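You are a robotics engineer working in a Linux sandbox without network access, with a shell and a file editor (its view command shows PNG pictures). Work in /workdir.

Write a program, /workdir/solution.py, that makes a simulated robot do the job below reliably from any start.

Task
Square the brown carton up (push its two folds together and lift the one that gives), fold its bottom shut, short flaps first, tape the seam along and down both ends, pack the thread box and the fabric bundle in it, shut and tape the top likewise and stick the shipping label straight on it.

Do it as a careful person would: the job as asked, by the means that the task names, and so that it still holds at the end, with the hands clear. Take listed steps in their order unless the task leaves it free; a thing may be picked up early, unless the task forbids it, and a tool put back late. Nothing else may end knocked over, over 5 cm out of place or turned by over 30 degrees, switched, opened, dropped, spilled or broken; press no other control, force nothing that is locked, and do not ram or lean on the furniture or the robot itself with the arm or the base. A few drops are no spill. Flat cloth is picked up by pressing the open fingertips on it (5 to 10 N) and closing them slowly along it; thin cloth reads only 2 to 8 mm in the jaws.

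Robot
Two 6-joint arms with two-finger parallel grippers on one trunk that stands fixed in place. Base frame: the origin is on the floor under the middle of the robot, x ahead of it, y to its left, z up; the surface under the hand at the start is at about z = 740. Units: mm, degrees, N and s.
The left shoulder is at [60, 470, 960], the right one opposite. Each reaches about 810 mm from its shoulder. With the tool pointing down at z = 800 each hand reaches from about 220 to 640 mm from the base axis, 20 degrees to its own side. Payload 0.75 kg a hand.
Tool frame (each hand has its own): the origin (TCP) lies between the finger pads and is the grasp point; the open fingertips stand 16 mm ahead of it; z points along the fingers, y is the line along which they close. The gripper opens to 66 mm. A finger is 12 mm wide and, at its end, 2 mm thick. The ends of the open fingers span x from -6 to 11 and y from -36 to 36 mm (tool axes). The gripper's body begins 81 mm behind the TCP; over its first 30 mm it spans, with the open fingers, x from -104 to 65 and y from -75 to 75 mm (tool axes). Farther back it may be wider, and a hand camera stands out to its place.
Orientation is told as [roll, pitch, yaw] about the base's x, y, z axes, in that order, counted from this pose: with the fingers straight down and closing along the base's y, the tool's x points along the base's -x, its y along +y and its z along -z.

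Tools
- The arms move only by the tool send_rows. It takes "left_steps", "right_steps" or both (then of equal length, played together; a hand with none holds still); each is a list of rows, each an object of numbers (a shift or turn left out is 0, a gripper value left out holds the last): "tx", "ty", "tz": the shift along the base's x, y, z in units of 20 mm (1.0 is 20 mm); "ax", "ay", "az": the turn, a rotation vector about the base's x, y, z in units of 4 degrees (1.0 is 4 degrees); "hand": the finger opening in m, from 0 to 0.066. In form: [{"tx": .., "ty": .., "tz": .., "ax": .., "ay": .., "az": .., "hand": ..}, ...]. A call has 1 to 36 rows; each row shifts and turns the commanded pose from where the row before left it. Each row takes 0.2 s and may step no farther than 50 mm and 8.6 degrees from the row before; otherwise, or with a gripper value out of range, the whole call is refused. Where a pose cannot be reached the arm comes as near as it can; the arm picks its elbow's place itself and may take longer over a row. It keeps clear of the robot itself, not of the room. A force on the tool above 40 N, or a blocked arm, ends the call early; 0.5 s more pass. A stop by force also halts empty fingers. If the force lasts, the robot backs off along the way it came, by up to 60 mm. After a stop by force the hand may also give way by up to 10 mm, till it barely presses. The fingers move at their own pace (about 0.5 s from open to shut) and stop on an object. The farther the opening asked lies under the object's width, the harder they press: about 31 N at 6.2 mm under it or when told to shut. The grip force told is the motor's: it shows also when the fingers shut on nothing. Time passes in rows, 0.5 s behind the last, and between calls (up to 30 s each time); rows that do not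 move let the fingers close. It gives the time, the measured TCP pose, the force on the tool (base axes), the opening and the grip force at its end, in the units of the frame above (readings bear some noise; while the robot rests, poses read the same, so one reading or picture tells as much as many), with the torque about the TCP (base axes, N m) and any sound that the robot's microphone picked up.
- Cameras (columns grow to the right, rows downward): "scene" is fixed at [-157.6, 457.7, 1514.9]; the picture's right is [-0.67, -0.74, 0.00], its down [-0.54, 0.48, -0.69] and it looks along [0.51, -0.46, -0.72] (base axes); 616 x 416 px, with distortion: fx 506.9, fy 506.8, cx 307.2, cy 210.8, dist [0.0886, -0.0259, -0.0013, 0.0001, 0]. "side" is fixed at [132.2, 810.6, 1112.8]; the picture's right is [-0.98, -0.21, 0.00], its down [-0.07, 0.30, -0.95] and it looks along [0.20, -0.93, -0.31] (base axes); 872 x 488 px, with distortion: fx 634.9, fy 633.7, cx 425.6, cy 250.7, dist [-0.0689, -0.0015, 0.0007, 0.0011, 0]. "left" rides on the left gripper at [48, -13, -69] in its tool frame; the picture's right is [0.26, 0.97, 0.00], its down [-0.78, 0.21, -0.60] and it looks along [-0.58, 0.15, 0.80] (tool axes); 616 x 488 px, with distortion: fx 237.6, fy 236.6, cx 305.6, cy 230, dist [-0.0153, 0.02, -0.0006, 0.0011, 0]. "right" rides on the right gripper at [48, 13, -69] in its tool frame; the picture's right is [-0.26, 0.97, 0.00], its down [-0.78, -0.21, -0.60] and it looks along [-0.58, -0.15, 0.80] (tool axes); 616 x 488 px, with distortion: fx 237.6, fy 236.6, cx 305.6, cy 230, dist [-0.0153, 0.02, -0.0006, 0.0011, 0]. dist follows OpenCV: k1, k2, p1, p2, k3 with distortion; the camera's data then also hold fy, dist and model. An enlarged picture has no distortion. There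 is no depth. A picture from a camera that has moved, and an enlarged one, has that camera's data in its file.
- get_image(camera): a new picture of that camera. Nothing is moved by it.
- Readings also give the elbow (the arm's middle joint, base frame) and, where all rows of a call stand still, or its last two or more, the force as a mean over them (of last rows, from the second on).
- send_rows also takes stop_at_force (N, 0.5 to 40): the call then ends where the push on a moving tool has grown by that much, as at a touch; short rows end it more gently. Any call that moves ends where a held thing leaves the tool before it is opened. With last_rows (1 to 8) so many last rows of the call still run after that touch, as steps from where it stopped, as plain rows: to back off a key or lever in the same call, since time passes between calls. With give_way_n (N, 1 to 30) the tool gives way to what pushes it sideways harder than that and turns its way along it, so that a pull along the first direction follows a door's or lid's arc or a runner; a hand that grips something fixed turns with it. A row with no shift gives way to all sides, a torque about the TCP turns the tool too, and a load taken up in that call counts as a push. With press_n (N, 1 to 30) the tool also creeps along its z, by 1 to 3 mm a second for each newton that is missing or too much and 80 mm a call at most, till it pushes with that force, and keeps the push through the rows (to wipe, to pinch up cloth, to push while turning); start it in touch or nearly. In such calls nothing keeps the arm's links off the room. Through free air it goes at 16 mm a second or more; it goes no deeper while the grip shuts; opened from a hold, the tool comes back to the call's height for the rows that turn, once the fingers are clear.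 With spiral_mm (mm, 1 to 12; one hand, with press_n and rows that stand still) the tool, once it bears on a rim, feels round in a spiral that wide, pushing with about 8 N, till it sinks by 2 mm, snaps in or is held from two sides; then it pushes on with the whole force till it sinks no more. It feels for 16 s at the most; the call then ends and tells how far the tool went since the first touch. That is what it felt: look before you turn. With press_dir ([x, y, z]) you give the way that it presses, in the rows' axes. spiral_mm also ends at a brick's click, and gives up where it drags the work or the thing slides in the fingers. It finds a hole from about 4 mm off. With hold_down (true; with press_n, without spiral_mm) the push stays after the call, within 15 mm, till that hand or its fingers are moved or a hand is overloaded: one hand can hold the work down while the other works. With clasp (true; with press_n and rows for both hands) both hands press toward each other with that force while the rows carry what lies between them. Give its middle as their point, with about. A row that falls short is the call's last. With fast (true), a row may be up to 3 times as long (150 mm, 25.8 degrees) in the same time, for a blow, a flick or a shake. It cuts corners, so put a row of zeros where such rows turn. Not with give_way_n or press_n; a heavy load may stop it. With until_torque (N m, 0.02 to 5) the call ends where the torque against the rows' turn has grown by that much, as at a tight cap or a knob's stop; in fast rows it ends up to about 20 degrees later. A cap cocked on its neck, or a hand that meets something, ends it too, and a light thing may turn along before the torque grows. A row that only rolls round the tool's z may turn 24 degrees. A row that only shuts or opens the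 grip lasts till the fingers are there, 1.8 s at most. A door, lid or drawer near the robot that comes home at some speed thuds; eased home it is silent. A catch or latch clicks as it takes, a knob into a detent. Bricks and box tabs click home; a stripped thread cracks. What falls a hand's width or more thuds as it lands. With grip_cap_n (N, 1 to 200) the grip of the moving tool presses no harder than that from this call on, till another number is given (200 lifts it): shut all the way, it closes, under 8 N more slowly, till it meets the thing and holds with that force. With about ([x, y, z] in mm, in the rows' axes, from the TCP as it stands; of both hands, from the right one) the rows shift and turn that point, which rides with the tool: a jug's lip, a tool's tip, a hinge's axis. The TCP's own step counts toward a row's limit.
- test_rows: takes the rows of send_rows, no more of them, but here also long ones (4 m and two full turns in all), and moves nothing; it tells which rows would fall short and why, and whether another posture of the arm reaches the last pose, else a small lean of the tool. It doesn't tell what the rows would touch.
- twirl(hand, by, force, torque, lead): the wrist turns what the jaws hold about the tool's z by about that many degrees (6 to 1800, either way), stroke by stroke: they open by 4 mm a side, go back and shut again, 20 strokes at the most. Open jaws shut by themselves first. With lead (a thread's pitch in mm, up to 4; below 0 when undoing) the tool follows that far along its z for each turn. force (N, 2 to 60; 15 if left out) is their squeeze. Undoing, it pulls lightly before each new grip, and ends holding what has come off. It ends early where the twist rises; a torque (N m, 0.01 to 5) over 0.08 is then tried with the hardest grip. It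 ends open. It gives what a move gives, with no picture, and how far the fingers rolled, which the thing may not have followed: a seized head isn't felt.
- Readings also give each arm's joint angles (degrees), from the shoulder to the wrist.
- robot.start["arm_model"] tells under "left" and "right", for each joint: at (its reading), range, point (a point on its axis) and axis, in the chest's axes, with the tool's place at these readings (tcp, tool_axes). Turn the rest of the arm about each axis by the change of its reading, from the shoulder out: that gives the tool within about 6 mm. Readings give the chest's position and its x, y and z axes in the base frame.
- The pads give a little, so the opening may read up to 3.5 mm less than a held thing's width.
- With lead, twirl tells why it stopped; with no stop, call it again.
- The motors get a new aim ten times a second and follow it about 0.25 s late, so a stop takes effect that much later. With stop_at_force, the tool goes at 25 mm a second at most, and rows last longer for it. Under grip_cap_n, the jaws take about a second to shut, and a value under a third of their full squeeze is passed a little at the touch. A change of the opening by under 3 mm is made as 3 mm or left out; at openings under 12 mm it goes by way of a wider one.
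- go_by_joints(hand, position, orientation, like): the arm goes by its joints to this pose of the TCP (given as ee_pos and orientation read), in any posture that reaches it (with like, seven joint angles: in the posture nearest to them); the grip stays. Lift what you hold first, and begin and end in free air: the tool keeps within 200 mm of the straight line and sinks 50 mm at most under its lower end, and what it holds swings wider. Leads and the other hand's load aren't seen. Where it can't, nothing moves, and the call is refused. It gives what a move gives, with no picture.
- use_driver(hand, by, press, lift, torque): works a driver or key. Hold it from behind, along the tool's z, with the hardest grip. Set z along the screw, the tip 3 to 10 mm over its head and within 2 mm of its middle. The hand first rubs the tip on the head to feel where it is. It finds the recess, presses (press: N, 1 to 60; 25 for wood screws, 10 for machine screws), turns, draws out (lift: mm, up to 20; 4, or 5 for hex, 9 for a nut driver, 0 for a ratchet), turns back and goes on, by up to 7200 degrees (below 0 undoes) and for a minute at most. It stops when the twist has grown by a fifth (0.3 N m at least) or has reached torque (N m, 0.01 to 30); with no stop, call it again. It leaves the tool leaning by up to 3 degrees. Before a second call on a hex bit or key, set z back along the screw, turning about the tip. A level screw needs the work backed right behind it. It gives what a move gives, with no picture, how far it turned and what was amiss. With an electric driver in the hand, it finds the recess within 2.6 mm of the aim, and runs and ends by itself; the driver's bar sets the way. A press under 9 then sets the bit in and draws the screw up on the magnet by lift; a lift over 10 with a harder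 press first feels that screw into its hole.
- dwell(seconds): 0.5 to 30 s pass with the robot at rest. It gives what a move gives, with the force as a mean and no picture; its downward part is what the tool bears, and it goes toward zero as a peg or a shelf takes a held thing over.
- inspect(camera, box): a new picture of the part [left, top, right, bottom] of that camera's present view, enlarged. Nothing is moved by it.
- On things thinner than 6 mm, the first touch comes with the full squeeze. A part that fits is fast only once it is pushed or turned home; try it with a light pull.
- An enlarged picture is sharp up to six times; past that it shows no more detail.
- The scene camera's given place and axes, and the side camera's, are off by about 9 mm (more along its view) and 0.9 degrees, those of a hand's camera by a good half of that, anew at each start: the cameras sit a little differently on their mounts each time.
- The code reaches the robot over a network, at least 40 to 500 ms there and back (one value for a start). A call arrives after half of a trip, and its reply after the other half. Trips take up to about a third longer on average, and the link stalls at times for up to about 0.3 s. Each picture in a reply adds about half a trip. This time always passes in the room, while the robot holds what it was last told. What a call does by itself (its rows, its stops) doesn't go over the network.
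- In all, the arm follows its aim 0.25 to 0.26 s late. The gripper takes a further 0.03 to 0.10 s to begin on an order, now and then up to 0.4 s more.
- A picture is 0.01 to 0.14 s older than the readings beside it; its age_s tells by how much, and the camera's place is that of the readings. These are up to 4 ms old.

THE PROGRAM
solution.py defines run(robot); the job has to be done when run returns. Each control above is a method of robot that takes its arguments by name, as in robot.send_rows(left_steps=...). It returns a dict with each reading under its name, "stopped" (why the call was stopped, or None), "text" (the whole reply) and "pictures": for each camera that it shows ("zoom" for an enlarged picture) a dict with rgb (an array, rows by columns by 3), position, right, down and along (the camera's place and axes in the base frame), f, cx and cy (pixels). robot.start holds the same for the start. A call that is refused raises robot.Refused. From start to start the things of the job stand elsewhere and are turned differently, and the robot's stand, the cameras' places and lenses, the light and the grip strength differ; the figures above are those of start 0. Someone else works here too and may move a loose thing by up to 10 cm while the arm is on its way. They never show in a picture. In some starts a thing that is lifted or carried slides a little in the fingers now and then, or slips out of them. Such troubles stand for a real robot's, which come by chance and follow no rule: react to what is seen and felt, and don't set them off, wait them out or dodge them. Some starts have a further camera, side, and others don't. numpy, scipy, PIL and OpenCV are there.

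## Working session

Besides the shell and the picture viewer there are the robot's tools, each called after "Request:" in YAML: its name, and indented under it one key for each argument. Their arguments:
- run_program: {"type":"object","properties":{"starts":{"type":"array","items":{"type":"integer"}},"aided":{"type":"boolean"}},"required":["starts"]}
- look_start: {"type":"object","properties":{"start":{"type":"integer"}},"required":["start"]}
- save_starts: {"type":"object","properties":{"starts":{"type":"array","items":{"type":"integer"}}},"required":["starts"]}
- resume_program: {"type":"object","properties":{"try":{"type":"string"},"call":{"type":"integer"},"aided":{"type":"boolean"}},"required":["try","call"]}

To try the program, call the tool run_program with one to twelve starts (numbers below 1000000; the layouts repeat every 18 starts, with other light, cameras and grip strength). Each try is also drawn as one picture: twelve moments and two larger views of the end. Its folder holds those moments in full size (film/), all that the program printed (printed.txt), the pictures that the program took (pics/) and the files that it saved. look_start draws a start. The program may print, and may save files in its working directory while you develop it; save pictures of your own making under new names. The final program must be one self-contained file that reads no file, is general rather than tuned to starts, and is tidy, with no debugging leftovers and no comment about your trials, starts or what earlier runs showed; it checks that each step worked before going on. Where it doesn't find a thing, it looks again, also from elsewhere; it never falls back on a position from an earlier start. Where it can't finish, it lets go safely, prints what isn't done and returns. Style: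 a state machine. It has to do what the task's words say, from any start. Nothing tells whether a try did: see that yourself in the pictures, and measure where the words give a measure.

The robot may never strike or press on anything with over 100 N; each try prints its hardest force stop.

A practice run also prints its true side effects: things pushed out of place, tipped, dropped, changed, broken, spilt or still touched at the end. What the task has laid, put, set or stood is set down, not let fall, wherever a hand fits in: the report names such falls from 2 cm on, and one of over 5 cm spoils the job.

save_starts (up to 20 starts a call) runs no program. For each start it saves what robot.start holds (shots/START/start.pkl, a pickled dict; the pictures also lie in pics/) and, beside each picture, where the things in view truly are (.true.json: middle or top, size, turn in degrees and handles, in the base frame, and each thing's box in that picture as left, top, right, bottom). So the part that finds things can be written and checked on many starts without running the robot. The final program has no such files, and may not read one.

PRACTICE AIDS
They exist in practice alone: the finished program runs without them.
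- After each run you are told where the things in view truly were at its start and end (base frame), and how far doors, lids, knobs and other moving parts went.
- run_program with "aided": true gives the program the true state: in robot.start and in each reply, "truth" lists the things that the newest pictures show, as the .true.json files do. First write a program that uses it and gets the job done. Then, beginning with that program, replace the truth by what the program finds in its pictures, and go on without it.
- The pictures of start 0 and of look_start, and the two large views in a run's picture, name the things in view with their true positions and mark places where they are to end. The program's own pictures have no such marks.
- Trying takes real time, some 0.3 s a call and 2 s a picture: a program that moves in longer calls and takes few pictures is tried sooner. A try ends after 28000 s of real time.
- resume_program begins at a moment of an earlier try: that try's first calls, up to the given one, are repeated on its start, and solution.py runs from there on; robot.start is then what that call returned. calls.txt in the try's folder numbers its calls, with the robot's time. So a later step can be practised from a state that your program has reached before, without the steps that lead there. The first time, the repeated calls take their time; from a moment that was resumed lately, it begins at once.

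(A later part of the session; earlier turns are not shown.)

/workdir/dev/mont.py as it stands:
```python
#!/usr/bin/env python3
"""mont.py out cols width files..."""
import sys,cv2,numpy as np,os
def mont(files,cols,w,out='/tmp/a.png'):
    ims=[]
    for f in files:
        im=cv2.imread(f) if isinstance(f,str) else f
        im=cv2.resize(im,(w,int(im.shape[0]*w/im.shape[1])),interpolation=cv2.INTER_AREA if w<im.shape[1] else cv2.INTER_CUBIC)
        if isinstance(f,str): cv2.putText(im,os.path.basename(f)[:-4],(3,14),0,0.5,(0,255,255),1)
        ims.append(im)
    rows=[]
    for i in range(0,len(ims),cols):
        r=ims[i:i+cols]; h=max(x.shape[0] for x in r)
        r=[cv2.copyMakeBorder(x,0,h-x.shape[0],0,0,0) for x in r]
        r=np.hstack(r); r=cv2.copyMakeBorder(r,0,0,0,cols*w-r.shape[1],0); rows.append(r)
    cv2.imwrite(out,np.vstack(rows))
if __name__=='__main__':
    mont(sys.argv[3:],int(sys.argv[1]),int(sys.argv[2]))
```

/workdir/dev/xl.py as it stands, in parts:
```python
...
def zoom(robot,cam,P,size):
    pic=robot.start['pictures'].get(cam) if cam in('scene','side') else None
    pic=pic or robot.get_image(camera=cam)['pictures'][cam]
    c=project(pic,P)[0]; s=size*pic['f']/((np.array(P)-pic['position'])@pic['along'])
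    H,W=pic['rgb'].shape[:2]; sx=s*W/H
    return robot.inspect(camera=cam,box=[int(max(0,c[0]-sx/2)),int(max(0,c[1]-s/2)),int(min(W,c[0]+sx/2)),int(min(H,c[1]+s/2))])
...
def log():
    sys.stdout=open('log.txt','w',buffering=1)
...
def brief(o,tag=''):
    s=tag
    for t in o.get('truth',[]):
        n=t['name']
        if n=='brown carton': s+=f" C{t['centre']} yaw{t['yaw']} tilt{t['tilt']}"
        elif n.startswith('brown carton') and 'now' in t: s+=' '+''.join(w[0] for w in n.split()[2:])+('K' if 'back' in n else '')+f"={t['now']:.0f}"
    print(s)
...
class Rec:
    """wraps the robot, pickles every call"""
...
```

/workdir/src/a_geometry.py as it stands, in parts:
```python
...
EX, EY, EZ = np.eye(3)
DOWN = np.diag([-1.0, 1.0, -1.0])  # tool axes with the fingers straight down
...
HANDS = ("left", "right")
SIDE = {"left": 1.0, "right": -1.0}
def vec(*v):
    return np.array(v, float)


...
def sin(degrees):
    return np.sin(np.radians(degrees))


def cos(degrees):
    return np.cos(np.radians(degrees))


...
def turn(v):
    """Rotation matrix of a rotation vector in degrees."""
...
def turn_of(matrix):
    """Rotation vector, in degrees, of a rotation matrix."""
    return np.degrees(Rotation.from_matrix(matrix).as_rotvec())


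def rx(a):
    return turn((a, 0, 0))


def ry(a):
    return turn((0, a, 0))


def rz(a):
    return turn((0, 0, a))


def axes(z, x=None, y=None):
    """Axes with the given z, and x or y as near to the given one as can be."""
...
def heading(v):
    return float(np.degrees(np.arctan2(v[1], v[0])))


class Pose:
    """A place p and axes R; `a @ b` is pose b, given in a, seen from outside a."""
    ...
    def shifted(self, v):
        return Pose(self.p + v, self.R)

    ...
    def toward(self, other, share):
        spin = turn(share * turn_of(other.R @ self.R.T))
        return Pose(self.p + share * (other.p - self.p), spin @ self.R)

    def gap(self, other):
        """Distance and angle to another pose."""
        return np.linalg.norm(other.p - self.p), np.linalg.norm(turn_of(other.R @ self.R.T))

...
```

```bash
cd /workdir
cp /tmp/fit0.py /tmp/fit1.py dev/
cat > src/b_arms.py <<'EOF'


# ---------------------------------------------------------------- arms

TIP = 16.0        # fingertips ahead of the TCP
WIDE = 66.0       # widest opening
FOREARM, WRIST = 300.0, 199.7
UPPER_ARM = vec(60, 0, 300)
LINK_TO_TOOL = np.array([[0, 0, 1.0], [0, 1, 0], [-1, 0, 0]])
JOINT_RANGE = np.array([[-175, 175], [-104, 70], [2, 178], [-175, 175], [-105, 126], [-175, 175.0]])


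class Trouble(Exception):
    """A step went wrong in a way that its state cannot mend."""


def shoulder(hand):
    return vec(60, 470 * SIDE[hand], 960)


def forward(hand, q):
    """Tool pose at the joint angles q."""
    s = -SIDE[hand]
    upper = rz(s * q[0]) @ ry(q[1])
    fore = upper @ ry(q[2] - 90)
    link = fore @ rx(s * q[3]) @ ry(q[4]) @ rx(s * q[5])
    p = shoulder(hand) + upper @ UPPER_ARM + fore[:, 0] * FOREARM + link[:, 0] * WRIST
    return Pose(p, link @ LINK_TO_TOOL)


def inverse(hand, pose):
    """Joint angles for a tool pose (elbow up, wrist bent down), or None out of reach."""
    s = -SIDE[hand]
    link = pose.R @ LINK_TO_TOOL.T
    wrist = pose.p - WRIST * link[:, 0] - shoulder(hand)
    out, span, upper = np.hypot(*wrist[:2]), np.linalg.norm(wrist), np.linalg.norm(UPPER_ARM)
    bend = (upper ** 2 + span ** 2 - FOREARM ** 2) / (2 * upper * span)
    if abs(bend) > 1:
        return None
    rise = np.degrees(np.arctan2(wrist[2], out) + np.arccos(bend))
    lean = 90 - rise - np.degrees(np.arctan2(UPPER_ARM[0], UPPER_ARM[2]))
    pitch = -heading((out - upper * cos(rise), wrist[2] - upper * sin(rise)))
    m = (rz(heading(wrist)) @ ry(pitch)).T @ link
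    return vec(s * heading(wrist), lean, pitch - lean + 90, s * heading((-m[2, 0], m[1, 0])),
               np.degrees(np.arccos(np.clip(m[0, 0], -1, 1))), s * heading((m[0, 2], m[0, 1])))


def ease(hand, pose):
    """Degrees to spare at the tightest joint, a stretched arm and a straight wrist included."""
    q = inverse(hand, pose)
    if q is None:
        return -90.0
    return float(min((q - JOINT_RANGE[:, 0]).min(), (JOINT_RANGE[:, 1] - q).min(), q[4] - 8, q[2] - 18))


def tool(point, R, at=(0, 0, TIP)):
    """The tool pose with axes R that has its own point `at` (the fingertips' middle) at `point`."""
    return Pose(np.asarray(point, float) - R @ np.asarray(at, float), R)


class Arms:
    """Moves both arms; keeps the newest readings and the poses that the arms were last told."""

    def __init__(self, robot):
        self.robot = robot
        self.at, self.force, self.opening, self.joints = {}, {}, {}, {}
        self.read(robot.start)
        self.aim = dict(self.at)

    def read(self, reply):
        self.reply = reply
        for hand in HANDS:
            angles = Rotation.from_euler("xyz", reply[hand + "_orientation"], degrees=True)
            self.at[hand] = Pose(reply[hand + "_ee_pos"], angles.as_matrix() @ DOWN)
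            self.force[hand] = vec(*reply[hand + "_ft_force"])
            self.opening[hand] = reply[hand + "_grip_width"]
            self.joints[hand] = np.delete(reply[hand + "_joint angles"], 2)

    def tip(self, hand):
        return self.at[hand]((0, 0, TIP))

    def play(self, paths, grips=None, **options):
        """Runs one row for each pose of the paths. Returns whether all rows ran."""
        grips = grips or {}
        count = len(next(iter(paths.values())))
        for first in range(0, count, 36):
            steps = {}
            for hand, path in paths.items():
                rows = steps[hand + "_steps"] = []
                for pose in path[first:first + 36]:
                    before, self.aim[hand] = self.aim[hand], pose
                    step = np.r_[(pose.p - before.p) / 20, turn_of(pose.R @ before.R.T) / 4]
                    rows.append(dict(zip(("tx", "ty", "tz", "ax", "ay", "az"), step.tolist())))
                    if hand in grips:
                        rows[-1]["hand"] = float(np.clip(grips[hand], 0, WIDE)) / 1000
            self.read(self.robot.send_rows(**steps, **options))
            if self.reply["stopped"] or any("out of reach" in key for key in self.reply):
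                self.aim = dict(self.at)
                return False
        return True

    def move(self, goals, step=25.0, spin=6.0, rows=1, grips=None, **options):
        """Takes the hands together, on straight lines, through their poses (one or a list each)."""
        goals = {h: g if isinstance(g, list) else [g] for h, g in goals.items()}
        paths = {h: [self.aim[h]] for h in goals}
        for leg in zip(*goals.values()):
            gaps = [paths[h][-1].gap(g) for h, g in zip(goals, leg)]
            count = int(np.ceil(max([rows] + [max(d / step, a / spin) for d, a in gaps])))
            for h, goal in zip(goals, leg):
                start = paths[h][-1]
                paths[h] += [start.toward(goal, (i + 1) / count) for i in range(count)]
        return self.play({h: p[1:] for h, p in paths.items()}, grips, **options)

    def shift(self, shifts, **options):
        return self.move({h: self.aim[h].shifted(v) for h, v in shifts.items()}, **options)

    def grip(self, grips, rows=4, **options):
        return self.move({h: self.aim[h] for h in grips}, rows=rows, grips=grips, **options)

    def swing(self, goals, grips=None):
        """Takes the hands through free air with their joints turning evenly."""
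        ends = {h: (inverse(h, self.aim[h]), inverse(h, g)) for h, g in goals.items()}
        if any(a is None or b is None for a, b in ends.values()):
            return self.move(goals, grips=grips)
        count = 1
        for h, (a, b) in ends.items():
            probe = [forward(h, a + (b - a) * i / 12) for i in range(13)]
            gaps = np.array([p.gap(q) for p, q in zip(probe, probe[1:])]).max(0) * 12
            count = max(count, int(np.ceil(max(gaps[0] / 38, gaps[1] / 7.5))))
        return self.play({h: [forward(h, a + (b - a) * (i + 1) / count) for i in range(count)]
                          for h, (a, b) in ends.items()}, grips)

    def settle(self, goals, within=2.5, tries=3):
        """Corrects for the soft joints until the hands read as being at these poses."""
        for _ in range(tries):
            better = {}
            for h, goal in goals.items():
                miss, twist = goal.p - self.at[h].p, turn_of(goal.R @ self.at[h].R.T)
                if np.linalg.norm(miss) > within or np.linalg.norm(twist) > 0.6 * within:
                    lead = np.clip(self.aim[h].p + miss - goal.p, -28, 28)
                    better[h] = Pose(goal.p + lead, turn(0.7 * twist) @ self.aim[h].R)
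            if not better or not self.move(better, rows=2):
                return

    def lead(self, hand):
        """How far the told place lies from the one that is read."""
        return self.aim[hand].p - self.at[hand].p
EOF
cat > dev/ex.py <<'EOF'
"""experiment helpers on top of src/"""
import sys,glob,os,pickle,time
sys.path.insert(0,'/workdir/dev')
for f in sorted(glob.glob('/workdir/src/*.py')): exec(compile(open(f).read(),f,'exec'))
import xl
from xl import Rec,log,zoom,brief
np.set_printoptions(precision=1,suppress=True,linewidth=170)
def I(v): return ' '.join(str(int(round(x))) for x in np.ravel(v))
def show(A,tag='',hands=HANDS):
    t=f"{tag}#{getattr(A.robot,'_n','')}"
    for h in hands: t+=f" | {h[0]} tip {I(A.tip(h))} lead {I(A.lead(h))} F {I(A.force[h])} g{A.opening[h]:.0f}"
    print(t,A.reply['stopped'] or '',[(k[:18],v) for k,v in A.reply.items() if 'reach' in k or 'sound' in k or 'heard' in k] or '')
def truth(A,tag='',cams=('side',),extra=()):
    T={}
    for c in cams:
        for t in A.robot.get_image(camera=c).get('truth',[]): T[t['name']]=t
    brief({'truth':list(T.values())},'   T '+tag)
    for n,t in T.items():
        if any(e in n for e in extra): print('     ',{k:v for k,v in t.items() if k not in('box','shut_open','moves')})
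    return T
EOF
cat > solution.py <<'EOF'
exec(open('/workdir/dev/ex.py').read())
def run(robot):
    log(); robot=Rec(robot); A=Arms(robot)
    X=345; yL=117; yB=-95; yR=-247
    def lean(h,t,x): return axes((0,-SIDE[h]*sin(t),-cos(t)),x=x)
    RL=lean('left',15,-EY); LOW=(2.5,-33,TIP)
    def right(p,t=25): return tool(p,lean('right',t,-EX),LOW)
    g={'left':tool((X,yL+22,800),RL),'right':right((X,yR-16,800))}
    print([(ease(h,p),inverse(h,p)) for h,p in g.items()])
    A.swing({h:p.shifted((0,0,90)) for h,p in g.items()},grips={'left':56,'right':66}); A.move(g); show(A)
    g={h:p.shifted((0,0,-45)) for h,p in g.items()}; A.move(g,step=10); A.settle(g); show(A)
    A.shift({h:(0,0,0) for h in HANDS},rows=10,press_n=3,press_dir=[0,0,-1]); show(A,'pressed')
    A.shift({h:(0,0,0) for h in HANDS},rows=3); show(A,'zero')
    zoom(robot,'side',(X,yL,750),100)
    A.aim=dict(A.at)
    A.shift({'left':(0,-14,0),'right':(0,14,0)},step=4); show(A,'in'); truth(A)
    A.shift({'right':(0,0,0)},rows=8,press_n=18,press_dir=[0,1,0],hold_down=True); show(A,'push'); truth(A)
    for i in range(3):
        A.shift({'right':(0,0,12)},rows=6,press_n=18,press_dir=[0,1,0],hold_down=True); show(A,'lift'); truth(A)
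    zoom(robot,'scene',(X,-100,780),400)
EOF
```

```text
(no output)
```

Request:
run_program:
  starts: [0]
  aided: true

```text
start 0: the program ran to its end; ended at 23 s after 20 calls; force stops 0; side effects: mo carton is still touched; mo carton right is still touched; mo carton left is still touched; picture: runs/017_start0/film.png
truly, at the start (base frame, mm): brown carton middle [345.0, 10.0, 742.0], turned -90.0 degrees; thread box middle [261.0, 295.0, 762.0], turned -78.0 degrees; brown carton inside top [300.0, 10.0, 818.0], turned -90.0 degrees; fabric bundle middle [465.0, -490.0, 759.0], turned 2.0 degrees; shipping label middle [485.0, 275.0, 815.0], turned -90.0 degrees; label feeder middle [511.0, 275.0, 777.0], turned -90.0 degrees; brown carton back wall middle [345.0, -140.0, 751.0], turned to 178.0 degrees (shut 90.0, open 0.0); brown carton back bottom flap middle [256.0, -140.0, 751.0], turned to 0.0 degrees (shut 90.0, open 0.0); brown carton back top flap middle [434.0, -140.0, 751.0], turned to 0.0 degrees (shut 90.0, open 0.0); brown carton left top flap middle [430.0, 40.0, 748.0], turned to 0.0 degrees (shut 90.0, open 0.0); brown carton front bottom flap middle [256.0, 10.0, 742.0], turned to 0.0 degrees (shut 90.0, open 0.0); brown carton left wall middle [345.0, 40.0, 748.0], turned to 2.0 degrees (shut 90.0, open 0.0); brown carton front top flap middle [434.0, 10.0, 742.0], turned to 0.0 degrees (shut 90.0, open 0.0); brown carton left bottom flap middle [260.0, 40.0, 748.0], turned to 0.0 degrees (shut 90.0, open 0.0); red tape gun middle [374.0, -366.0, 769.0], turned 10.0 degrees; leaflet middle [704.0, -65.0, 873.0], turned -90.0 degrees
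truly, at the end (base frame, mm): brown carton middle [349.0, 24.0, 746.0], turned -91.0 degrees; thread box middle [261.0, 295.0, 762.0], turned -78.0 degrees; brown carton inside top [305.0, 28.0, 823.0], turned -91.0 degrees; fabric bundle middle [465.0, -490.0, 759.0], turned 2.0 degrees; shipping label middle [485.0, 275.0, 815.0], turned -90.0 degrees; brown carton back wall middle [347.0, -125.0, 762.0], turned to 178.0 degrees (shut 90.0, open 0.0); brown carton left wall middle [350.0, 55.0, 751.0], turned to 2.0 degrees (shut 90.0, open 0.0); brown carton back top flap middle [435.0, -127.0, 762.0], turned to 0.0 degrees (shut 90.0, open 0.0); brown carton left top flap middle [435.0, 53.0, 751.0], turned to 0.0 degrees (shut 90.0, open 0.0); brown carton left bottom flap middle [265.0, 56.0, 751.0], turned to 0.0 degrees (shut 90.0, open 0.0); brown carton back bottom flap middle [258.0, -124.0, 762.0], turned to 0.0 degrees (shut 90.0, open 0.0); brown carton front top flap middle [438.0, 23.0, 746.0], turned to 0.0 degrees (shut 90.0, open 0.0); brown carton front bottom flap middle [260.0, 26.0, 746.0], turned to 0.0 degrees (shut 90.0, open 0.0); red tape gun middle [374.0, -366.0, 769.0], turned 10.0 degrees; label feeder middle [511.0, 275.0, 777.0], turned -90.0 degrees; long border strip middle [365.0, -570.0, 750.0], turned -1.0 degrees
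truly, parts that move: brown carton back wall turns from 90 (shut) to 0 (open) degrees: 178 at the start, 178 to 178 on the way, 178 at the end; brown carton back bottom flap turns from 90 (shut) to 0 (open) degrees: 0 at the start, 0 to 0 on the way, 0 at the end; brown carton back top flap turns from 90 (shut) to 0 (open) degrees: 0 at the start, 0 to 0 on the way, 0 at the end; brown carton left top flap turns from 90 (shut) to 0 (open) degrees: 0 at the start, 0 to 0 on the way, 0 at the end; brown carton front bottom flap turns from 90 (shut) to 0 (open) degrees: 0 at the start, 0 to 0 on the way, 0 at the end; brown carton left wall turns from 90 (shut) to 0 (open) degrees: 2 at the start, 2 to 2 on the way, 2 at the end; brown carton front top flap turns from 90 (shut) to 0 (open) degrees: 0 at the start, 0 to 0 on the way, 0 at the end; brown carton left bottom flap turns from 90 (shut) to 0 (open) degrees: 0 at the start, 0 to 0 on the way, 0 at the end
```

```bash
cd /workdir; d=$(ls -d runs/* | tail -1); cat $d/log.txt; python3 dev/mont.py 2 700 $d/pics/*zoom.png
```

```text
[(30.2785956998259, array([ 44. ,  23.6, 108.9,  17.5,  38.3, 121.1])), (27.503591655091533, array([ 26.9,  13.4, 126.2,  40.5,  35.5,  -5.6]))]
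#2 | l tip 347 141 809 lead -1 -1 -9 F 2 -1 5 g56 | r tip 348 -232 823 lead 0 0 -9 F 2 2 6 g66  
#6 | l tip 343 139 754 lead 1 -1 -7 F -1 1 5 g56 | r tip 348 -234 768 lead 4 4 -4 F -8 -4 2 g66  
pressed#7 | l tip 343 139 740 lead 1 -2 7 F -2 4 11 g56 | r tip 347 -231 761 lead 4 2 3 F -8 -3 7 g66  
zero#8 | l tip 343 139 740 lead 1 -2 7 F -2 4 13 g56 | r tip 348 -231 761 lead 4 1 3 F -7 -3 8 g66  
in#10 | l tip 347 132 740 lead -3 -7 0 F -8 17 16 g56 | r tip 346 -219 758 lead 1 2 3 F -9 -6 5 g66  
   T  C[345.0, 10.0, 742.0] yaw-90.0 tilt0 bwK=178 lw=2 btfK=0 bbfK=0 ltf=0 lbf=0 ftf=0 fbf=0
push#12 | l tip 348 133 739 lead -5 -7 0 F -5 16 15 g56 | r tip 349 -204 754 lead -2 -14 6 F -12 -25 11 g66  
   T  C[347.0, 20.0, 742.0] yaw-90.0 tilt0 bwK=178 lw=2 btfK=0 ltf=0 bbfK=0 lbf=0 ftf=0 fbf=0
lift#14 | l tip 349 133 739 lead -6 -8 0 F -5 17 18 g56 | r tip 348 -203 755 lead 0 -15 18 F -7 -20 -3 g66  
   T  C[347.0, 20.0, 742.0] yaw-91.0 tilt0 bwK=178 lw=2 btfK=0 ltf=0 bbfK=0 lbf=0 ftf=0 fbf=0
lift#16 | l tip 351 136 740 lead -8 -10 0 F -2 20 21 g56 | r tip 347 -200 758 lead 0 -18 27 F -2 -22 -9 g66  
   T  C[348.0, 23.0, 743.0] yaw-91.0 tilt1 bwK=178 lw=2 btfK=0 ltf=0 bbfK=0 lbf=0 ftf=0 fbf=0
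lift#18 | l tip 352 137 740 lead -9 -12 0 F -2 20 21 g56 | r tip 348 -198 768 lead -1 -20 28 F -1 -27 -9 g66  
   T  C[349.0, 24.0, 746.0] yaw-91.0 tilt2 bwK=178 lw=2 btfK=0 ltf=0 lbf=0 bbfK=0 ftf=0 fbf=0
```

View /tmp/a.png

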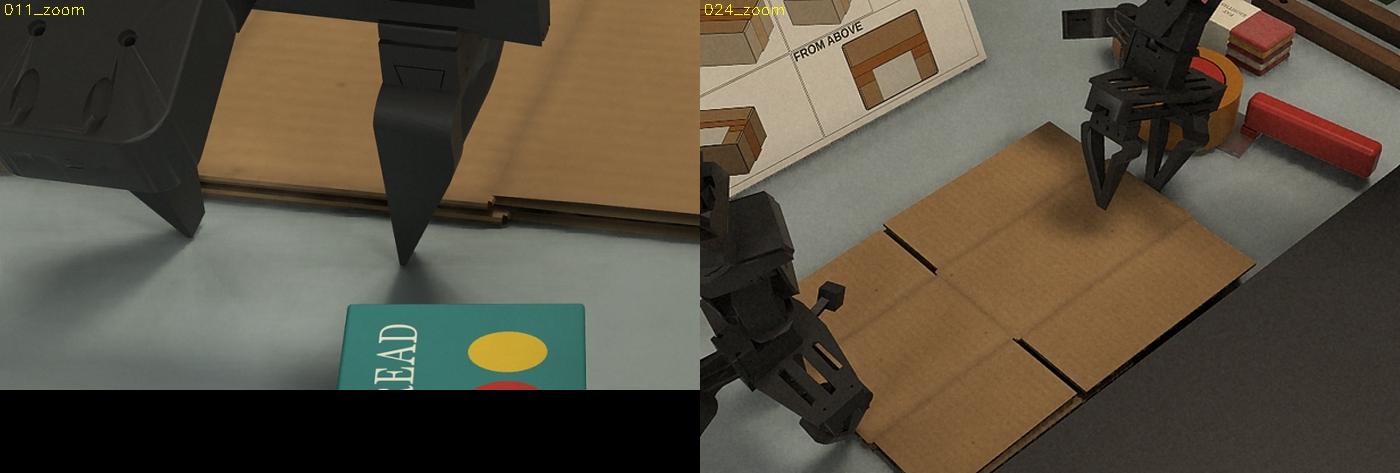

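```bash
cd /workdir; cat >> dev/ex.py <<'EOF'
def startno(): return int(os.getcwd().split('start')[-1])
def wall(T):
    for n in('left wall','right wall'):
        if 'brown carton '+n in T: return T['brown carton '+n]['now']
    return 180-T['brown carton back wall']['now']
EOF
cat > solution.py <<'EOF'
exec(open('/workdir/dev/ex.py').read())
def run(robot):
    log(); robot=Rec(robot); A=Arms(robot); V=startno()//18
    X=345; yL=117; yB=-95; yR=-247
    def lean(h,t,x): return axes((0,-SIDE[h]*sin(t),-cos(t)),x=x)
    tl,tr,vee=[(15,15,1),(-5,15,1),(15,-8,0),(-5,-8,0)][V]
    RL=lean('left',tl,-EY); LOW=(2.5,-33,TIP)
    R=tool((X,yR-16,800),lean('right',tr,-EX),LOW) if vee else tool((X,yR-22,800),lean('right',tr,EY))
    g={'left':tool((X,yL+22,800),RL),'right':R}
    A.swing({h:p.shifted((0,0,90)) for h,p in g.items()},grips={'left':56,'right':66 if vee else 56}); A.move(g)
    g={h:p.shifted((0,0,-45)) for h,p in g.items()}; A.move(g,step=10); A.settle(g)
    A.shift({h:(0,0,0) for h in HANDS},rows=8,press_n=1,press_dir=[0,0,-1]); show(A,'pressed')
    A.aim=dict(A.at)
    A.shift({'left':(0,-20,4),'right':(0,16,6)},step=4); show(A,'in')
    A.shift({'right':(0,0,0)},rows=8,press_n=12,press_dir=[0,1,0],hold_down=True); show(A,'push')
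    A.shift({'right':(0,0,28)},rows=8,press_n=12,press_dir=[0,1,0],hold_down=True); show(A,'lift')
    for f in(14,17,20,23,26,29):
        ok=A.shift({'right':(0,0,0)},rows=8,press_n=f,press_dir=[0,1,0],hold_down=True); show(A,f'f{f}')
        T=truth(A)
        if wall(T)>4 or not ok: break
EOF
```

```text
(no output)
```

Request:
run_program:
  starts: [0,18,36,54]
  aided: true

```text
start 0: the program ran to its end; ended at 27 s after 18 calls; force stops 0; side effects: none; picture: runs/018_start0/film.png
truly, at the start (base frame, mm): brown carton middle [345.0, 10.0, 742.0], turned -90.0 degrees; thread box middle [261.0, 295.0, 762.0], turned -78.0 degrees; brown carton inside top [300.0, 10.0, 818.0], turned -90.0 degrees; fabric bundle middle [465.0, -490.0, 759.0], turned 2.0 degrees; shipping label middle [485.0, 275.0, 815.0], turned -90.0 degrees; label feeder middle [511.0, 275.0, 777.0], turned -90.0 degrees; brown carton back wall middle [345.0, -140.0, 751.0], turned to 178.0 degrees (shut 90.0, open 0.0); brown carton back bottom flap middle [256.0, -140.0, 751.0], turned to 0.0 degrees (shut 90.0, open 0.0); brown carton back top flap middle [434.0, -140.0, 751.0], turned to 0.0 degrees (shut 90.0, open 0.0); brown carton left top flap middle [430.0, 40.0, 748.0], turned to 0.0 degrees (shut 90.0, open 0.0); brown carton front bottom flap middle [256.0, 10.0, 742.0], turned to 0.0 degrees (shut 90.0, open 0.0); brown carton left wall middle [345.0, 40.0, 748.0], turned to 2.0 degrees (shut 90.0, open 0.0); brown carton front top flap middle [434.0, 10.0, 742.0], turned to 0.0 degrees (shut 90.0, open 0.0); brown carton left bottom flap middle [260.0, 40.0, 748.0], turned to 0.0 degrees (shut 90.0, open 0.0); red tape gun middle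 [374.0, -366.0, 769.0], turned 10.0 degrees; leaflet middle [704.0, -65.0, 873.0], turned -90.0 degrees
truly, at the end (base frame, mm): brown carton middle [345.0, 10.0, 742.0], turned -90.0 degrees; thread box middle [261.0, 295.0, 762.0], turned -78.0 degrees; brown carton inside top [300.0, 10.0, 818.0], turned -90.0 degrees; fabric bundle middle [465.0, -490.0, 759.0], turned 2.0 degrees; shipping label middle [485.0, 275.0, 815.0], turned -90.0 degrees; brown carton left wall middle [345.0, 40.0, 748.0], turned to 2.0 degrees (shut 90.0, open 0.0); brown carton left top flap middle [430.0, 40.0, 748.0], turned to 0.0 degrees (shut 90.0, open 0.0); brown carton left bottom flap middle [260.0, 40.0, 748.0], turned to 0.0 degrees (shut 90.0, open 0.0); brown carton front top flap middle [434.0, 10.0, 742.0], turned to 0.0 degrees (shut 90.0, open 0.0); brown carton front bottom flap middle [256.0, 10.0, 742.0], turned to 0.0 degrees (shut 90.0, open 0.0); brown carton back wall middle [345.0, -140.0, 751.0], turned to 178.0 degrees (shut 90.0, open 0.0); brown carton back top flap middle [434.0, -140.0, 751.0], turned to 0.0 degrees (shut 90.0, open 0.0); label feeder middle [511.0, 275.0, 777.0], turned -90.0 degrees; brown carton back bottom flap middle [256.0, -140.0, 751.0], turned to 0.0 degrees (shut 90.0, open 0.0); leaflet middle [704.0, -65.0, 873.0], turned -90.0 degrees; red tape gun middle [374.0, -366.0, 769.0], turned 10.0 degrees
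truly, parts that move: brown carton back wall turns from 90 (shut) to 0 (open) degrees: 178 at the start, 178 to 178 on the way, 178 at the end; brown carton back bottom flap turns from 90 (shut) to 0 (open) degrees: 0 at the start, 0 to 0 on the way, 0 at the end; brown carton back top flap turns from 90 (shut) to 0 (open) degrees: 0 at the start, 0 to 0 on the way, 0 at the end; brown carton left top flap turns from 90 (shut) to 0 (open) degrees: 0 at the start, 0 to 0 on the way, 0 at the end; brown carton front bottom flap turns from 90 (shut) to 0 (open) degrees: 0 at the start, 0 to 0 on the way, 0 at the end; brown carton left wall turns from 90 (shut) to 0 (open) degrees: 2 at the start, 2 to 2 on the way, 2 at the end; brown carton front top flap turns from 90 (shut) to 0 (open) degrees: 0 at the start, 0 to 0 on the way, 0 at the end; brown carton left bottom flap turns from 90 (shut) to 0 (open) degrees: 0 at the start, 0 to 0 on the way, 0 at the end

start 18: the program ran to its end; ended at 23 s after 14 calls; force stops 0; side effects: none; picture: runs/018_start18/film.png
truly, at the start (base frame, mm): brown carton middle [345.0, 10.0, 742.0], turned -90.0 degrees; thread box middle [261.0, 295.0, 762.0], turned -78.0 degrees; brown carton inside top [300.0, 10.0, 818.0], turned -90.0 degrees; fabric bundle middle [465.0, -490.0, 759.0], turned 2.0 degrees; shipping label middle [485.0, 275.0, 815.0], turned -90.0 degrees; brown carton back wall middle [345.0, -140.0, 751.0], turned to 178.0 degrees (shut 90.0, open 0.0); brown carton right wall middle [345.0, -170.0, 744.0], turned to 2.0 degrees (shut 90.0, open 0.0); brown carton back bottom flap middle [256.0, -140.0, 751.0], turned to 0.0 degrees (shut 90.0, open 0.0); brown carton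 right bottom flap middle [260.0, -170.0, 744.0], turned to -0.0 degrees (shut 90.0, open 0.0); brown carton back top flap middle [434.0, -140.0, 751.0], turned to 0.0 degrees (shut 90.0, open 0.0); brown carton right top flap middle [430.0, -170.0, 744.0], turned to -0.0 degrees (shut 90.0, open 0.0); label feeder middle [511.0, 275.0, 777.0], turned -90.0 degrees; brown carton front bottom flap middle [256.0, 10.0, 742.0], turned to 0.0 degrees (shut 90.0, open 0.0); brown carton left wall middle [345.0, 40.0, 748.0], turned to 2.0 degrees (shut 90.0, open 0.0); brown carton front top flap middle [434.0, 10.0, 742.0], turned to 0.0 degrees (shut 90.0, open 0.0); brown carton left bottom flap middle [260.0, 40.0, 748.0], turned to 0.0 degrees (shut 90.0, open 0.0)
truly, at the end (base frame, mm): brown carton middle [345.0, 10.0, 742.0], turned -90.0 degrees; thread box middle [261.0, 295.0, 762.0], turned -78.0 degrees; brown carton inside top [300.0, 10.0, 818.0], turned -90.0 degrees; fabric bundle middle [465.0, -490.0, 759.0], turned 2.0 degrees; shipping label middle [485.0, 275.0, 815.0], turned -90.0 degrees; brown carton left wall middle [345.0, 40.0, 748.0], turned to 2.0 degrees (shut 90.0, open 0.0); brown carton left top flap middle [430.0, 40.0, 748.0], turned to 0.0 degrees (shut 90.0, open 0.0); brown carton left bottom flap middle [260.0, 40.0, 748.0], turned to 0.0 degrees (shut 90.0, open 0.0); brown carton front top flap middle [434.0, 10.0, 742.0], turned to 0.0 degrees (shut 90.0, open 0.0); brown carton front bottom flap middle [256.0, 10.0, 742.0], turned to 0.0 degrees (shut 90.0, open 0.0); brown carton back wall middle [345.0, -140.0, 751.0], turned to 178.0 degrees (shut 90.0, open 0.0); brown carton back top flap middle [434.0, -140.0, 751.0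], turned to 0.0 degrees (shut 90.0, open 0.0); brown carton back bottom flap middle [256.0, -140.0, 751.0], turned to 0.0 degrees (shut 90.0, open 0.0); brown carton right wall middle [345.0, -170.0, 744.0], turned to 2.0 degrees (shut 90.0, open 0.0); brown carton right top flap middle [430.0, -170.0, 744.0], turned to -0.0 degrees (shut 90.0, open 0.0); brown carton right bottom flap middle [260.0, -170.0, 744.0], turned to -0.0 degrees (shut 90.0, open 0.0)
truly, parts that move: brown carton back wall turns from 90 (shut) to 0 (open) degrees: 178 at the start, 178 to 178 on the way, 178 at the end; brown carton right wall turns from 90 (shut) to 0 (open) degrees: 2 at the start, 2 to 2 on the way, 2 at the end; brown carton back bottom flap turns from 90 (shut) to 0 (open) degrees: 0 at the start, 0 to 0 on the way, 0 at the end; brown carton right bottom flap turns from 90 (shut) to 0 (open) degrees: -0 at the start, -0 to -0 on the way, -0 at the end; brown carton back top flap turns from 90 (shut) to 0 (open) degrees: 0 at the start, 0 to 0 on the way, 0 at the end; brown carton right top flap turns from 90 (shut) to 0 (open) degrees: -0 at the start, -0 to -0 on the way, -0 at the end; brown carton front bottom flap turns from 90 (shut) to 0 (open) degrees: 0 at the start, 0 to 0 on the way, 0 at the end; brown carton left wall turns from 90 (shut) to 0 (open) degrees: 2 at the start, 2 to 2 on the way, 2 at the end

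start 36: the program ran to its end; ended at 33 s after 16 calls; force stops 0; side effects: mo carton left is still touched; picture: runs/018_start36/film.png
truly, at the start (base frame, mm): brown carton middle [345.0, 10.0, 742.0], turned -90.0 degrees; thread box middle [261.0, 295.0, 762.0], turned -78.0 degrees; brown carton inside top [300.0, 10.0, 818.0], turned -90.0 degrees; fabric bundle middle [465.0, -490.0, 759.0], turned 2.0 degrees; shipping label middle [485.0, 275.0, 815.0], turned -90.0 degrees; brown carton back wall middle [345.0, -140.0, 751.0], turned to 178.0 degrees (shut 90.0, open 0.0); brown carton back bottom flap middle [256.0, -140.0, 751.0], turned to 0.0 degrees (shut 90.0, open 0.0); label feeder middle [511.0, 275.0, 777.0], turned -90.0 degrees; brown carton back top flap middle [434.0, -140.0, 751.0], turned to 0.0 degrees (shut 90.0, open 0.0); brown carton left wall middle [345.0, 40.0, 748.0], turned to 2.0 degrees (shut 90.0, open 0.0); brown carton left top flap middle [430.0, 40.0, 748.0], turned to 0.0 degrees (shut 90.0, open 0.0); brown carton left bottom flap middle [260.0, 40.0, 748.0], turned to 0.0 degrees (shut 90.0, open 0.0); brown carton front bottom flap middle [256.0, 10.0, 742.0], turned to 0.0 degrees (shut 90.0, open 0.0); brown carton front top flap middle [434.0, 10.0, 742.0], turned to 0.0 degrees (shut 90.0, open 0.0); red tape gun middle [374.0, -366.0, 769.0], turned 10.0 degrees; leaflet middle [704.0, -65.0, 873.0], turned -90.0 degrees
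truly, at the end (base frame, mm): brown carton middle [336.0, 54.0, 742.0], turned -87.0 degrees; thread box middle [261.0, 295.0, 762.0], turned -78.0 degrees; brown carton inside top [292.0, 52.0, 818.0], turned -87.0 degrees; fabric bundle middle [465.0, -490.0, 759.0], turned 2.0 degrees; shipping label middle [485.0, 275.0, 815.0], turned -90.0 degrees; brown carton left wall middle [334.0, 84.0, 748.0], turned to 2.0 degrees (shut 90.0, open 0.0); brown carton left top flap middle [419.0, 89.0, 748.0], turned to 0.0 degrees (shut 90.0, open 0.0); brown carton front top flap middle [425.0, 59.0, 742.0], turned to 0.0 degrees (shut 90.0, open 0.0); brown carton left bottom flap middle [250.0, 80.0, 748.0], turned to 0.0 degrees (shut 90.0, open 0.0); brown carton front bottom flap middle [247.0, 49.0, 742.0], turned to 0.0 degrees (shut 90.0, open 0.0); brown carton back wall middle [344.0, -95.0, 751.0], turned to 178.0 degrees (shut 90.0, open 0.0); brown carton back top flap middle [433.0, -90.0, 751.0], turned to 0.0 degrees (shut 90.0, open 0.0); brown carton back bottom flap middle [256.0, -100.0, 751.0], turned to 0.0 degrees (shut 90.0, open 0.0); label feeder middle [511.0, 275.0, 777.0], turned -90.0 degrees; leaflet middle [704.0, -65.0, 873.0], turned -90.0 degrees; red tape gun middle [374.0, -366.0, 769.0], turned 10.0 degrees
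truly, parts that move: brown carton back wall turns from 90 (shut) to 0 (open) degrees: 178 at the start, 178 to 178 on the way, 178 at the end; brown carton back bottom flap turns from 90 (shut) to 0 (open) degrees: 0 at the start, 0 to 0 on the way, 0 at the end; brown carton back top flap turns from 90 (shut) to 0 (open) degrees: 0 at the start, 0 to 0 on the way, 0 at the end; brown carton left wall turns from 90 (shut) to 0 (open) degrees: 2 at the start, 2 to 2 on the way, 2 at the end; brown carton left top flap turns from 90 (shut) to 0 (open) degrees: 0 at the start, 0 to 0 on the way, 0 at the end; brown carton left bottom flap turns from 90 (shut) to 0 (open) degrees: 0 at the start, 0 to 0 on the way, 0 at the end; brown carton front bottom flap turns from 90 (shut) to 0 (open) degrees: 0 at the start, 0 to 0 on the way, 0 at the end; brown carton front top flap turns from 90 (shut) to 0 (open) degrees: 0 at the start, 0 to 0 on the way, 0 at the end

start 54: the program ran to its end; ended at 25 s after 16 calls; force stops 0; side effects: none; picture: runs/018_start54/film.png
truly, at the start (base frame, mm): brown carton middle [345.0, 10.0, 742.0], turned -90.0 degrees; thread box middle [261.0, 295.0, 762.0], turned -78.0 degrees; brown carton inside top [300.0, 10.0, 818.0], turned -90.0 degrees; fabric bundle middle [465.0, -490.0, 759.0], turned 2.0 degrees; shipping label middle [485.0, 275.0, 815.0], turned -90.0 degrees; brown carton back wall middle [345.0, -140.0, 751.0], turned to 178.0 degrees (shut 90.0, open 0.0); brown carton back bottom flap middle [256.0, -140.0, 751.0], turned to 0.0 degrees (shut 90.0, open 0.0); brown carton back top flap middle [434.0, -140.0, 751.0], turned to 0.0 degrees (shut 90.0, open 0.0); brown carton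 right bottom flap middle [260.0, -170.0, 744.0], turned to -0.0 degrees (shut 90.0, open 0.0); brown carton right top flap middle [430.0, -170.0, 744.0], turned to -0.0 degrees (shut 90.0, open 0.0); brown carton left wall middle [345.0, 40.0, 748.0], turned to 2.0 degrees (shut 90.0, open 0.0); brown carton front bottom flap middle [256.0, 10.0, 742.0], turned to 0.0 degrees (shut 90.0, open 0.0); label feeder middle [511.0, 275.0, 777.0], turned -90.0 degrees; brown carton front top flap middle [434.0, 10.0, 742.0], turned to 0.0 degrees (shut 90.0, open 0.0); brown carton left bottom flap middle [260.0, 40.0, 748.0], turned to 0.0 degrees (shut 90.0, open 0.0); brown carton left top flap middle [430.0, 40.0, 748.0], turned to 0.0 degrees (shut 90.0, open 0.0)
truly, at the end (base frame, mm): brown carton middle [344.0, 14.0, 742.0], turned -89.0 degrees; thread box middle [261.0, 295.0, 762.0], turned -78.0 degrees; brown carton inside top [299.0, 13.0, 818.0], turned -89.0 degrees; fabric bundle middle [465.0, -490.0, 759.0], turned 2.0 degrees; shipping label middle [485.0, 275.0, 815.0], turned -90.0 degrees; brown carton left wall middle [343.0, 44.0, 748.0], turned to 2.0 degrees (shut 90.0, open 0.0); brown carton front top flap middle [433.0, 15.0, 742.0], turned to 0.0 degrees (shut 90.0, open 0.0); brown carton front bottom flap middle [255.0, 13.0, 742.0], turned to 0.0 degrees (shut 90.0, open 0.0); brown carton left top flap middle [428.0, 45.0, 748.0], turned to 0.0 degrees (shut 90.0, open 0.0); brown carton left bottom flap middle [259.0, 43.0, 748.0], turned to 0.0 degrees (shut 90.0, open 0.0); brown carton back wall middle [345.0, -136.0, 751.0], turned to 178.0 degrees (shut 90.0, open 0.0); brown carton back top flap middle [434.0, -135.0, 751.0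], turned to 0.0 degrees (shut 90.0, open 0.0); brown carton back bottom flap middle [256.0, -137.0, 751.0], turned to 0.0 degrees (shut 90.0, open 0.0); brown carton right top flap middle [430.0, -165.0, 744.0], turned to -0.0 degrees (shut 90.0, open 0.0); brown carton right bottom flap middle [261.0, -167.0, 744.0], turned to -0.0 degrees (shut 90.0, open 0.0); label feeder middle [511.0, 275.0, 777.0], turned -90.0 degrees
truly, parts that move: brown carton back wall turns from 90 (shut) to 0 (open) degrees: 178 at the start, 178 to 178 on the way, 178 at the end; brown carton back bottom flap turns from 90 (shut) to 0 (open) degrees: 0 at the start, 0 to 0 on the way, 0 at the end; brown carton back top flap turns from 90 (shut) to 0 (open) degrees: 0 at the start, 0 to 0 on the way, 0 at the end; brown carton right bottom flap turns from 90 (shut) to 0 (open) degrees: -0 at the start, -0 to -0 on the way, -0 at the end; brown carton right top flap turns from 90 (shut) to 0 (open) degrees: -0 at the start, -0 to -0 on the way, -0 at the end; brown carton left wall turns from 90 (shut) to 0 (open) degrees: 2 at the start, 2 to 2 on the way, 2 at the end; brown carton front bottom flap turns from 90 (shut) to 0 (open) degrees: 0 at the start, 0 to 0 on the way, 0 at the end; brown carton front top flap turns from 90 (shut) to 0 (open) degrees: 0 at the start, 0 to 0 on the way, 0 at the end
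```

```bash
cd /workdir; for d in $(ls -d runs/018*); do echo $d; cut -c1-150 $d/log.txt | sed 's/ btf.*//'; done
```

```text
runs/018_start0
pressed#7 | l tip 342 140 749 lead 2 -2 -2 F -2 2 5 g56 | r tip 347 -230 761 lead 4 3 -2 F -5 -4 5 g66  
in#8 | l tip 342 122 752 lead 0 -2 1 F -7 9 2 g56 | r tip 347 -215 766 lead 0 1 2 F -9 -6 3 g66  
push#9 | l tip 343 121 752 lead 0 -2 1 F -6 8 4 g56 | r tip 348 -175 765 lead 0 -39 2 F -9 -8 2 g66  
lift#10 | l tip 343 121 752 lead 0 -1 1 F -6 6 4 g56 | r tip 347 -134 791 lead 0 -80 4 F -8 -8 1 g66  
f14#11 | l tip 343 120 752 lead 0 -1 1 F -5 5 3 g56 | r tip 348 -86 791 lead 0 -128 4 F -10 -10 2 g66  
   T  C[345.0, 10.0, 742.0] yaw-90.0 tilt0 bwK=178 lw=2
f17#13 | l tip 343 120 752 lead 0 -1 1 F -4 5 3 g56 | r tip 349 -33 791 lead -1 -181 4 F -9 -12 2 g66  
   T  C[345.0, 10.0, 742.0] yaw-90.0 tilt0 lw=2 bwK=178 ftf=0 lbf=0 fbf=0 ltf=0
f20#15 | l tip 343 120 751 lead 0 -1 1 F -3 3 3 g56 | r tip 349 19 789 lead -1 -233 6 F -10 -16 1 g66  
   T  C[345.0, 10.0, 742.0] yaw-90.0 tilt0 lw=2 ltf=0 ftf=0 lbf=0 fbf=0 bwK=178
f23#17 | l tip 344 122 751 lead 0 0 0 F -2 6 2 g56 | r tip 355 64 789 lead 0 0 0 F -11 -23 2 g66  [('right hand out of ', "row 8 (row 8: the arm would
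   T  C[345.0, 10.0, 742.0] yaw-90.0 tilt0 lw=2 ltf=0 lbf=0 ftf=0 fbf=0 bwK=178
runs/018_start18
pressed#5 | l tip 344 140 750 lead 1 -1 -2 F 0 0 4 g56 | r tip 347 -232 760 lead -1 -1 -5 F 0 0 4 g66  
in#6 | l tip 344 124 751 lead 0 -4 3 F -7 10 3 g56 | r tip 343 -219 762 lead 4 3 4 F -9 -6 2 g66  
push#7 | l tip 345 124 751 lead 0 -4 3 F -6 9 2 g56 | r tip 343 -179 762 lead 3 -37 3 F -9 -8 2 g66  
lift#8 | l tip 345 124 751 lead 0 -3 3 F -5 7 2 g56 | r tip 343 -137 787 lead 3 -79 7 F -8 -8 0 g66  
f14#9 | l tip 345 124 751 lead 0 -3 3 F -4 7 2 g56 | r tip 344 -88 788 lead 2 -128 6 F -9 -11 2 g66  
   T  C[345.0, 10.0, 742.0] yaw-90.0 tilt0 bwK=178 lw=2 rw=2 bbfK=0
f17#11 | l tip 345 123 751 lead 0 -3 3 F -4 5 2 g56 | r tip 345 -34 788 lead 2 -182 6 F -8 -13 2 g66  
   T  C[345.0, 10.0, 742.0] yaw-90.0 tilt0 lw=2 bwK=178 ftf=0 fbf=0 lbf=0 ltf=0 rw=2
f20#13 | l tip 345 123 751 lead 0 0 0 F -3 5 2 g56 | r tip 345 9 787 lead 0 0 0 F -9 -15 2 g66  [('right hand out of ', "row 7 (row 7: the arm would m
   T  C[345.0, 10.0, 742.0] yaw-90.0 tilt0 lw=2 ltf=0 lbf=0 ftf=0 fbf=0 bwK=178
runs/018_start36
pressed#5 | l tip 344 139 749 lead 2 0 -2 F 0 0 4 g56 | r tip 345 -270 750 lead 2 1 -5 F 0 0 4 g56  
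in#6 | l tip 343 122 751 lead 0 -3 3 F -7 8 3 g56 | r tip 343 -258 754 lead 2 3 3 F -8 -8 3 g56  
push#7 | l tip 343 121 751 lead 0 -2 3 F -5 6 3 g56 | r tip 343 -218 753 lead 2 -36 3 F -8 -9 2 g56  
lift#8 | l tip 344 121 751 lead 0 -2 2 F -4 5 3 g56 | r tip 343 -169 780 lead 1 -86 4 F -8 -11 1 g56  
f14#9 | l tip 344 121 751 lead 0 -2 3 F -4 4 3 g56 | r tip 344 -112 779 lead 0 -143 5 F -9 -12 1 g56  
   T  C[336.0, 54.0, 742.0] yaw-87.0 tilt0 bwK=178 lw=2 ltf=0 bbfK=0
f17#11 | l tip 344 120 751 lead 0 -2 3 F -4 4 2 g56 | r tip 344 -48 778 lead 0 -206 7 F -10 -18 3 g56  
   T  C[336.0, 54.0, 742.0] yaw-87.0 tilt0 lw=2 bwK=178 ltf=0 lbf=0 ftf=0
f20#13 | l tip 346 123 750 lead -2 -4 3 F -2 7 1 g56 | r tip 348 12 778 lead -4 -267 7 F -14 -30 3 g56  
   T  C[336.0, 54.0, 742.0] yaw-87.0 tilt0 lw=2 ltf=0 ftf=0 lbf=0 fbf=0 bwK=178
f23#15 | l tip 347 126 748 lead 0 0 0 F 0 8 2 g56 | r tip 353 21 779 lead 0 0 0 F -8 -24 5 g56  [('right hand out of ', 'row 1 (row 1: joint 2 at its 
   T  C[336.0, 54.0, 742.0] yaw-87.0 tilt0 lw=2 ltf=0 ftf=0 lbf=0 fbf=0 bwK=178
runs/018_start54
pressed#5 | l tip 344 139 749 lead 1 -1 -2 F -1 0 4 g56 | r tip 344 -271 751 lead -1 0 -6 F 1 1 5 g56  
in#6 | l tip 343 123 751 lead 0 -4 3 F -8 11 3 g56 | r tip 341 -259 754 lead 3 4 3 F -8 -8 3 g56  
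push#7 | l tip 343 122 751 lead 1 -3 3 F -6 10 3 g56 | r tip 342 -219 753 lead 3 -35 4 F -9 -9 2 g56  
lift#8 | l tip 343 122 751 lead 0 -3 3 F -6 7 2 g56 | r tip 342 -176 781 lead 2 -79 4 F -8 -11 2 g56  
f14#9 | l tip 343 122 751 lead 0 -3 3 F -4 7 2 g56 | r tip 342 -127 780 lead 2 -128 5 F -8 -12 1 g56  
   T  C[344.0, 14.0, 742.0] yaw-89.0 tilt0 bwK=178 lw=2 bbfK=0
f17#11 | l tip 343 121 750 lead 0 -3 3 F -4 5 3 g56 | r tip 343 -72 779 lead 1 -182 6 F -9 -14 2 g56  
   T  C[344.0, 14.0, 742.0] yaw-89.0 tilt0 lw=2 bwK=178 ltf=0 lbf=0 bbfK=0
f20#13 | l tip 343 121 750 lead 0 -2 4 F -3 4 2 g56 | r tip 344 -17 778 lead 0 -238 7 F -11 -20 2 g56  
   T  C[344.0, 14.0, 742.0] yaw-89.0 tilt0 lw=2 ftf=0 fbf=0 ltf=0 lbf=0 bwK=178
f23#15 | l tip 344 122 750 lead 0 0 0 F -2 4 3 g56 | r tip 344 -5 778 lead 0 0 0 F -12 -22 1 g56  [('right hand out of ', "row 1 (row 1: the arm would
   T  C[344.0, 14.0, 742.0] yaw-89.0 tilt0 lw=2 ftf=0 fbf=0 ltf=0 lbf=0 bwK=178
```

```bash
cd /workdir
cat > solution.py <<'EOF'
exec(open('/workdir/dev/ex.py').read())
def run(robot):
    log(); robot=Rec(robot); A=Arms(robot)
    def lean(h,t,x): return axes((0,-SIDE[h]*sin(t),-cos(t)),x=x)
    T=truth(A)
    for tl,tr,vee in [(15,15,1),(-5,15,1),(15,-8,0),(15,5,0),(-5,-8,0)]:
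        c=T['brown carton']['centre']; X=c[0]; yL=c[1]+107; yR=c[1]-257; print('VARIANT',tl,tr,vee)
        RL=lean('left',tl,-EY); LOW=(2.5,-33,TIP)
        R=tool((X,yR-12,800),lean('right',tr,-EX),LOW) if vee else tool((X,yR-18,800),lean('right',tr,EY))
        g={'left':tool((X,yL+18,800),RL),'right':R}
        A.swing({h:p.shifted((0,0,50)) for h,p in g.items()},grips={'left':56,'right':66 if vee else 56})
        g={h:p.shifted((0,0,-45)) for h,p in g.items()}; A.move(g,step=14); A.settle(g)
        A.shift({h:(0,0,-17+g[h].p[2]-A.at[h].p[2]) for h in HANDS},step=5); show(A,'down')
        A.shift({'left':(0,-22,5),'right':(0,14,5)},step=5); show(A,'in')
        A.shift({'right':(0,0,0)},rows=6,press_n=13,press_dir=[0,1,0],hold_down=True); show(A,'push')
        A.shift({'right':(0,0,32)},rows=8,press_n=13,press_dir=[0,1,0],hold_down=True); show(A,'lift')
        y0=A.at['right'].p[1]
        for f in(16,19,22,25,28):
            ok=A.shift({'right':(0,0,0)},rows=6,press_n=f,press_dir=[0,1,0],hold_down=True); show(A,f'f{f}')
            T=truth(A)
            if wall(T)>4 or not ok or A.at['right'].p[1]>y0+40: break
        A.shift({'right':(0,-30,-10)},step=8); A.aim=dict(A.at); A.shift({'right':(0,-25,20),'left':(0,20,25)}); A.shift({'right':(0,0,60),'left':(0,0,60)})
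        T=truth(A,'after')
EOF
```

```text
(no output)
```

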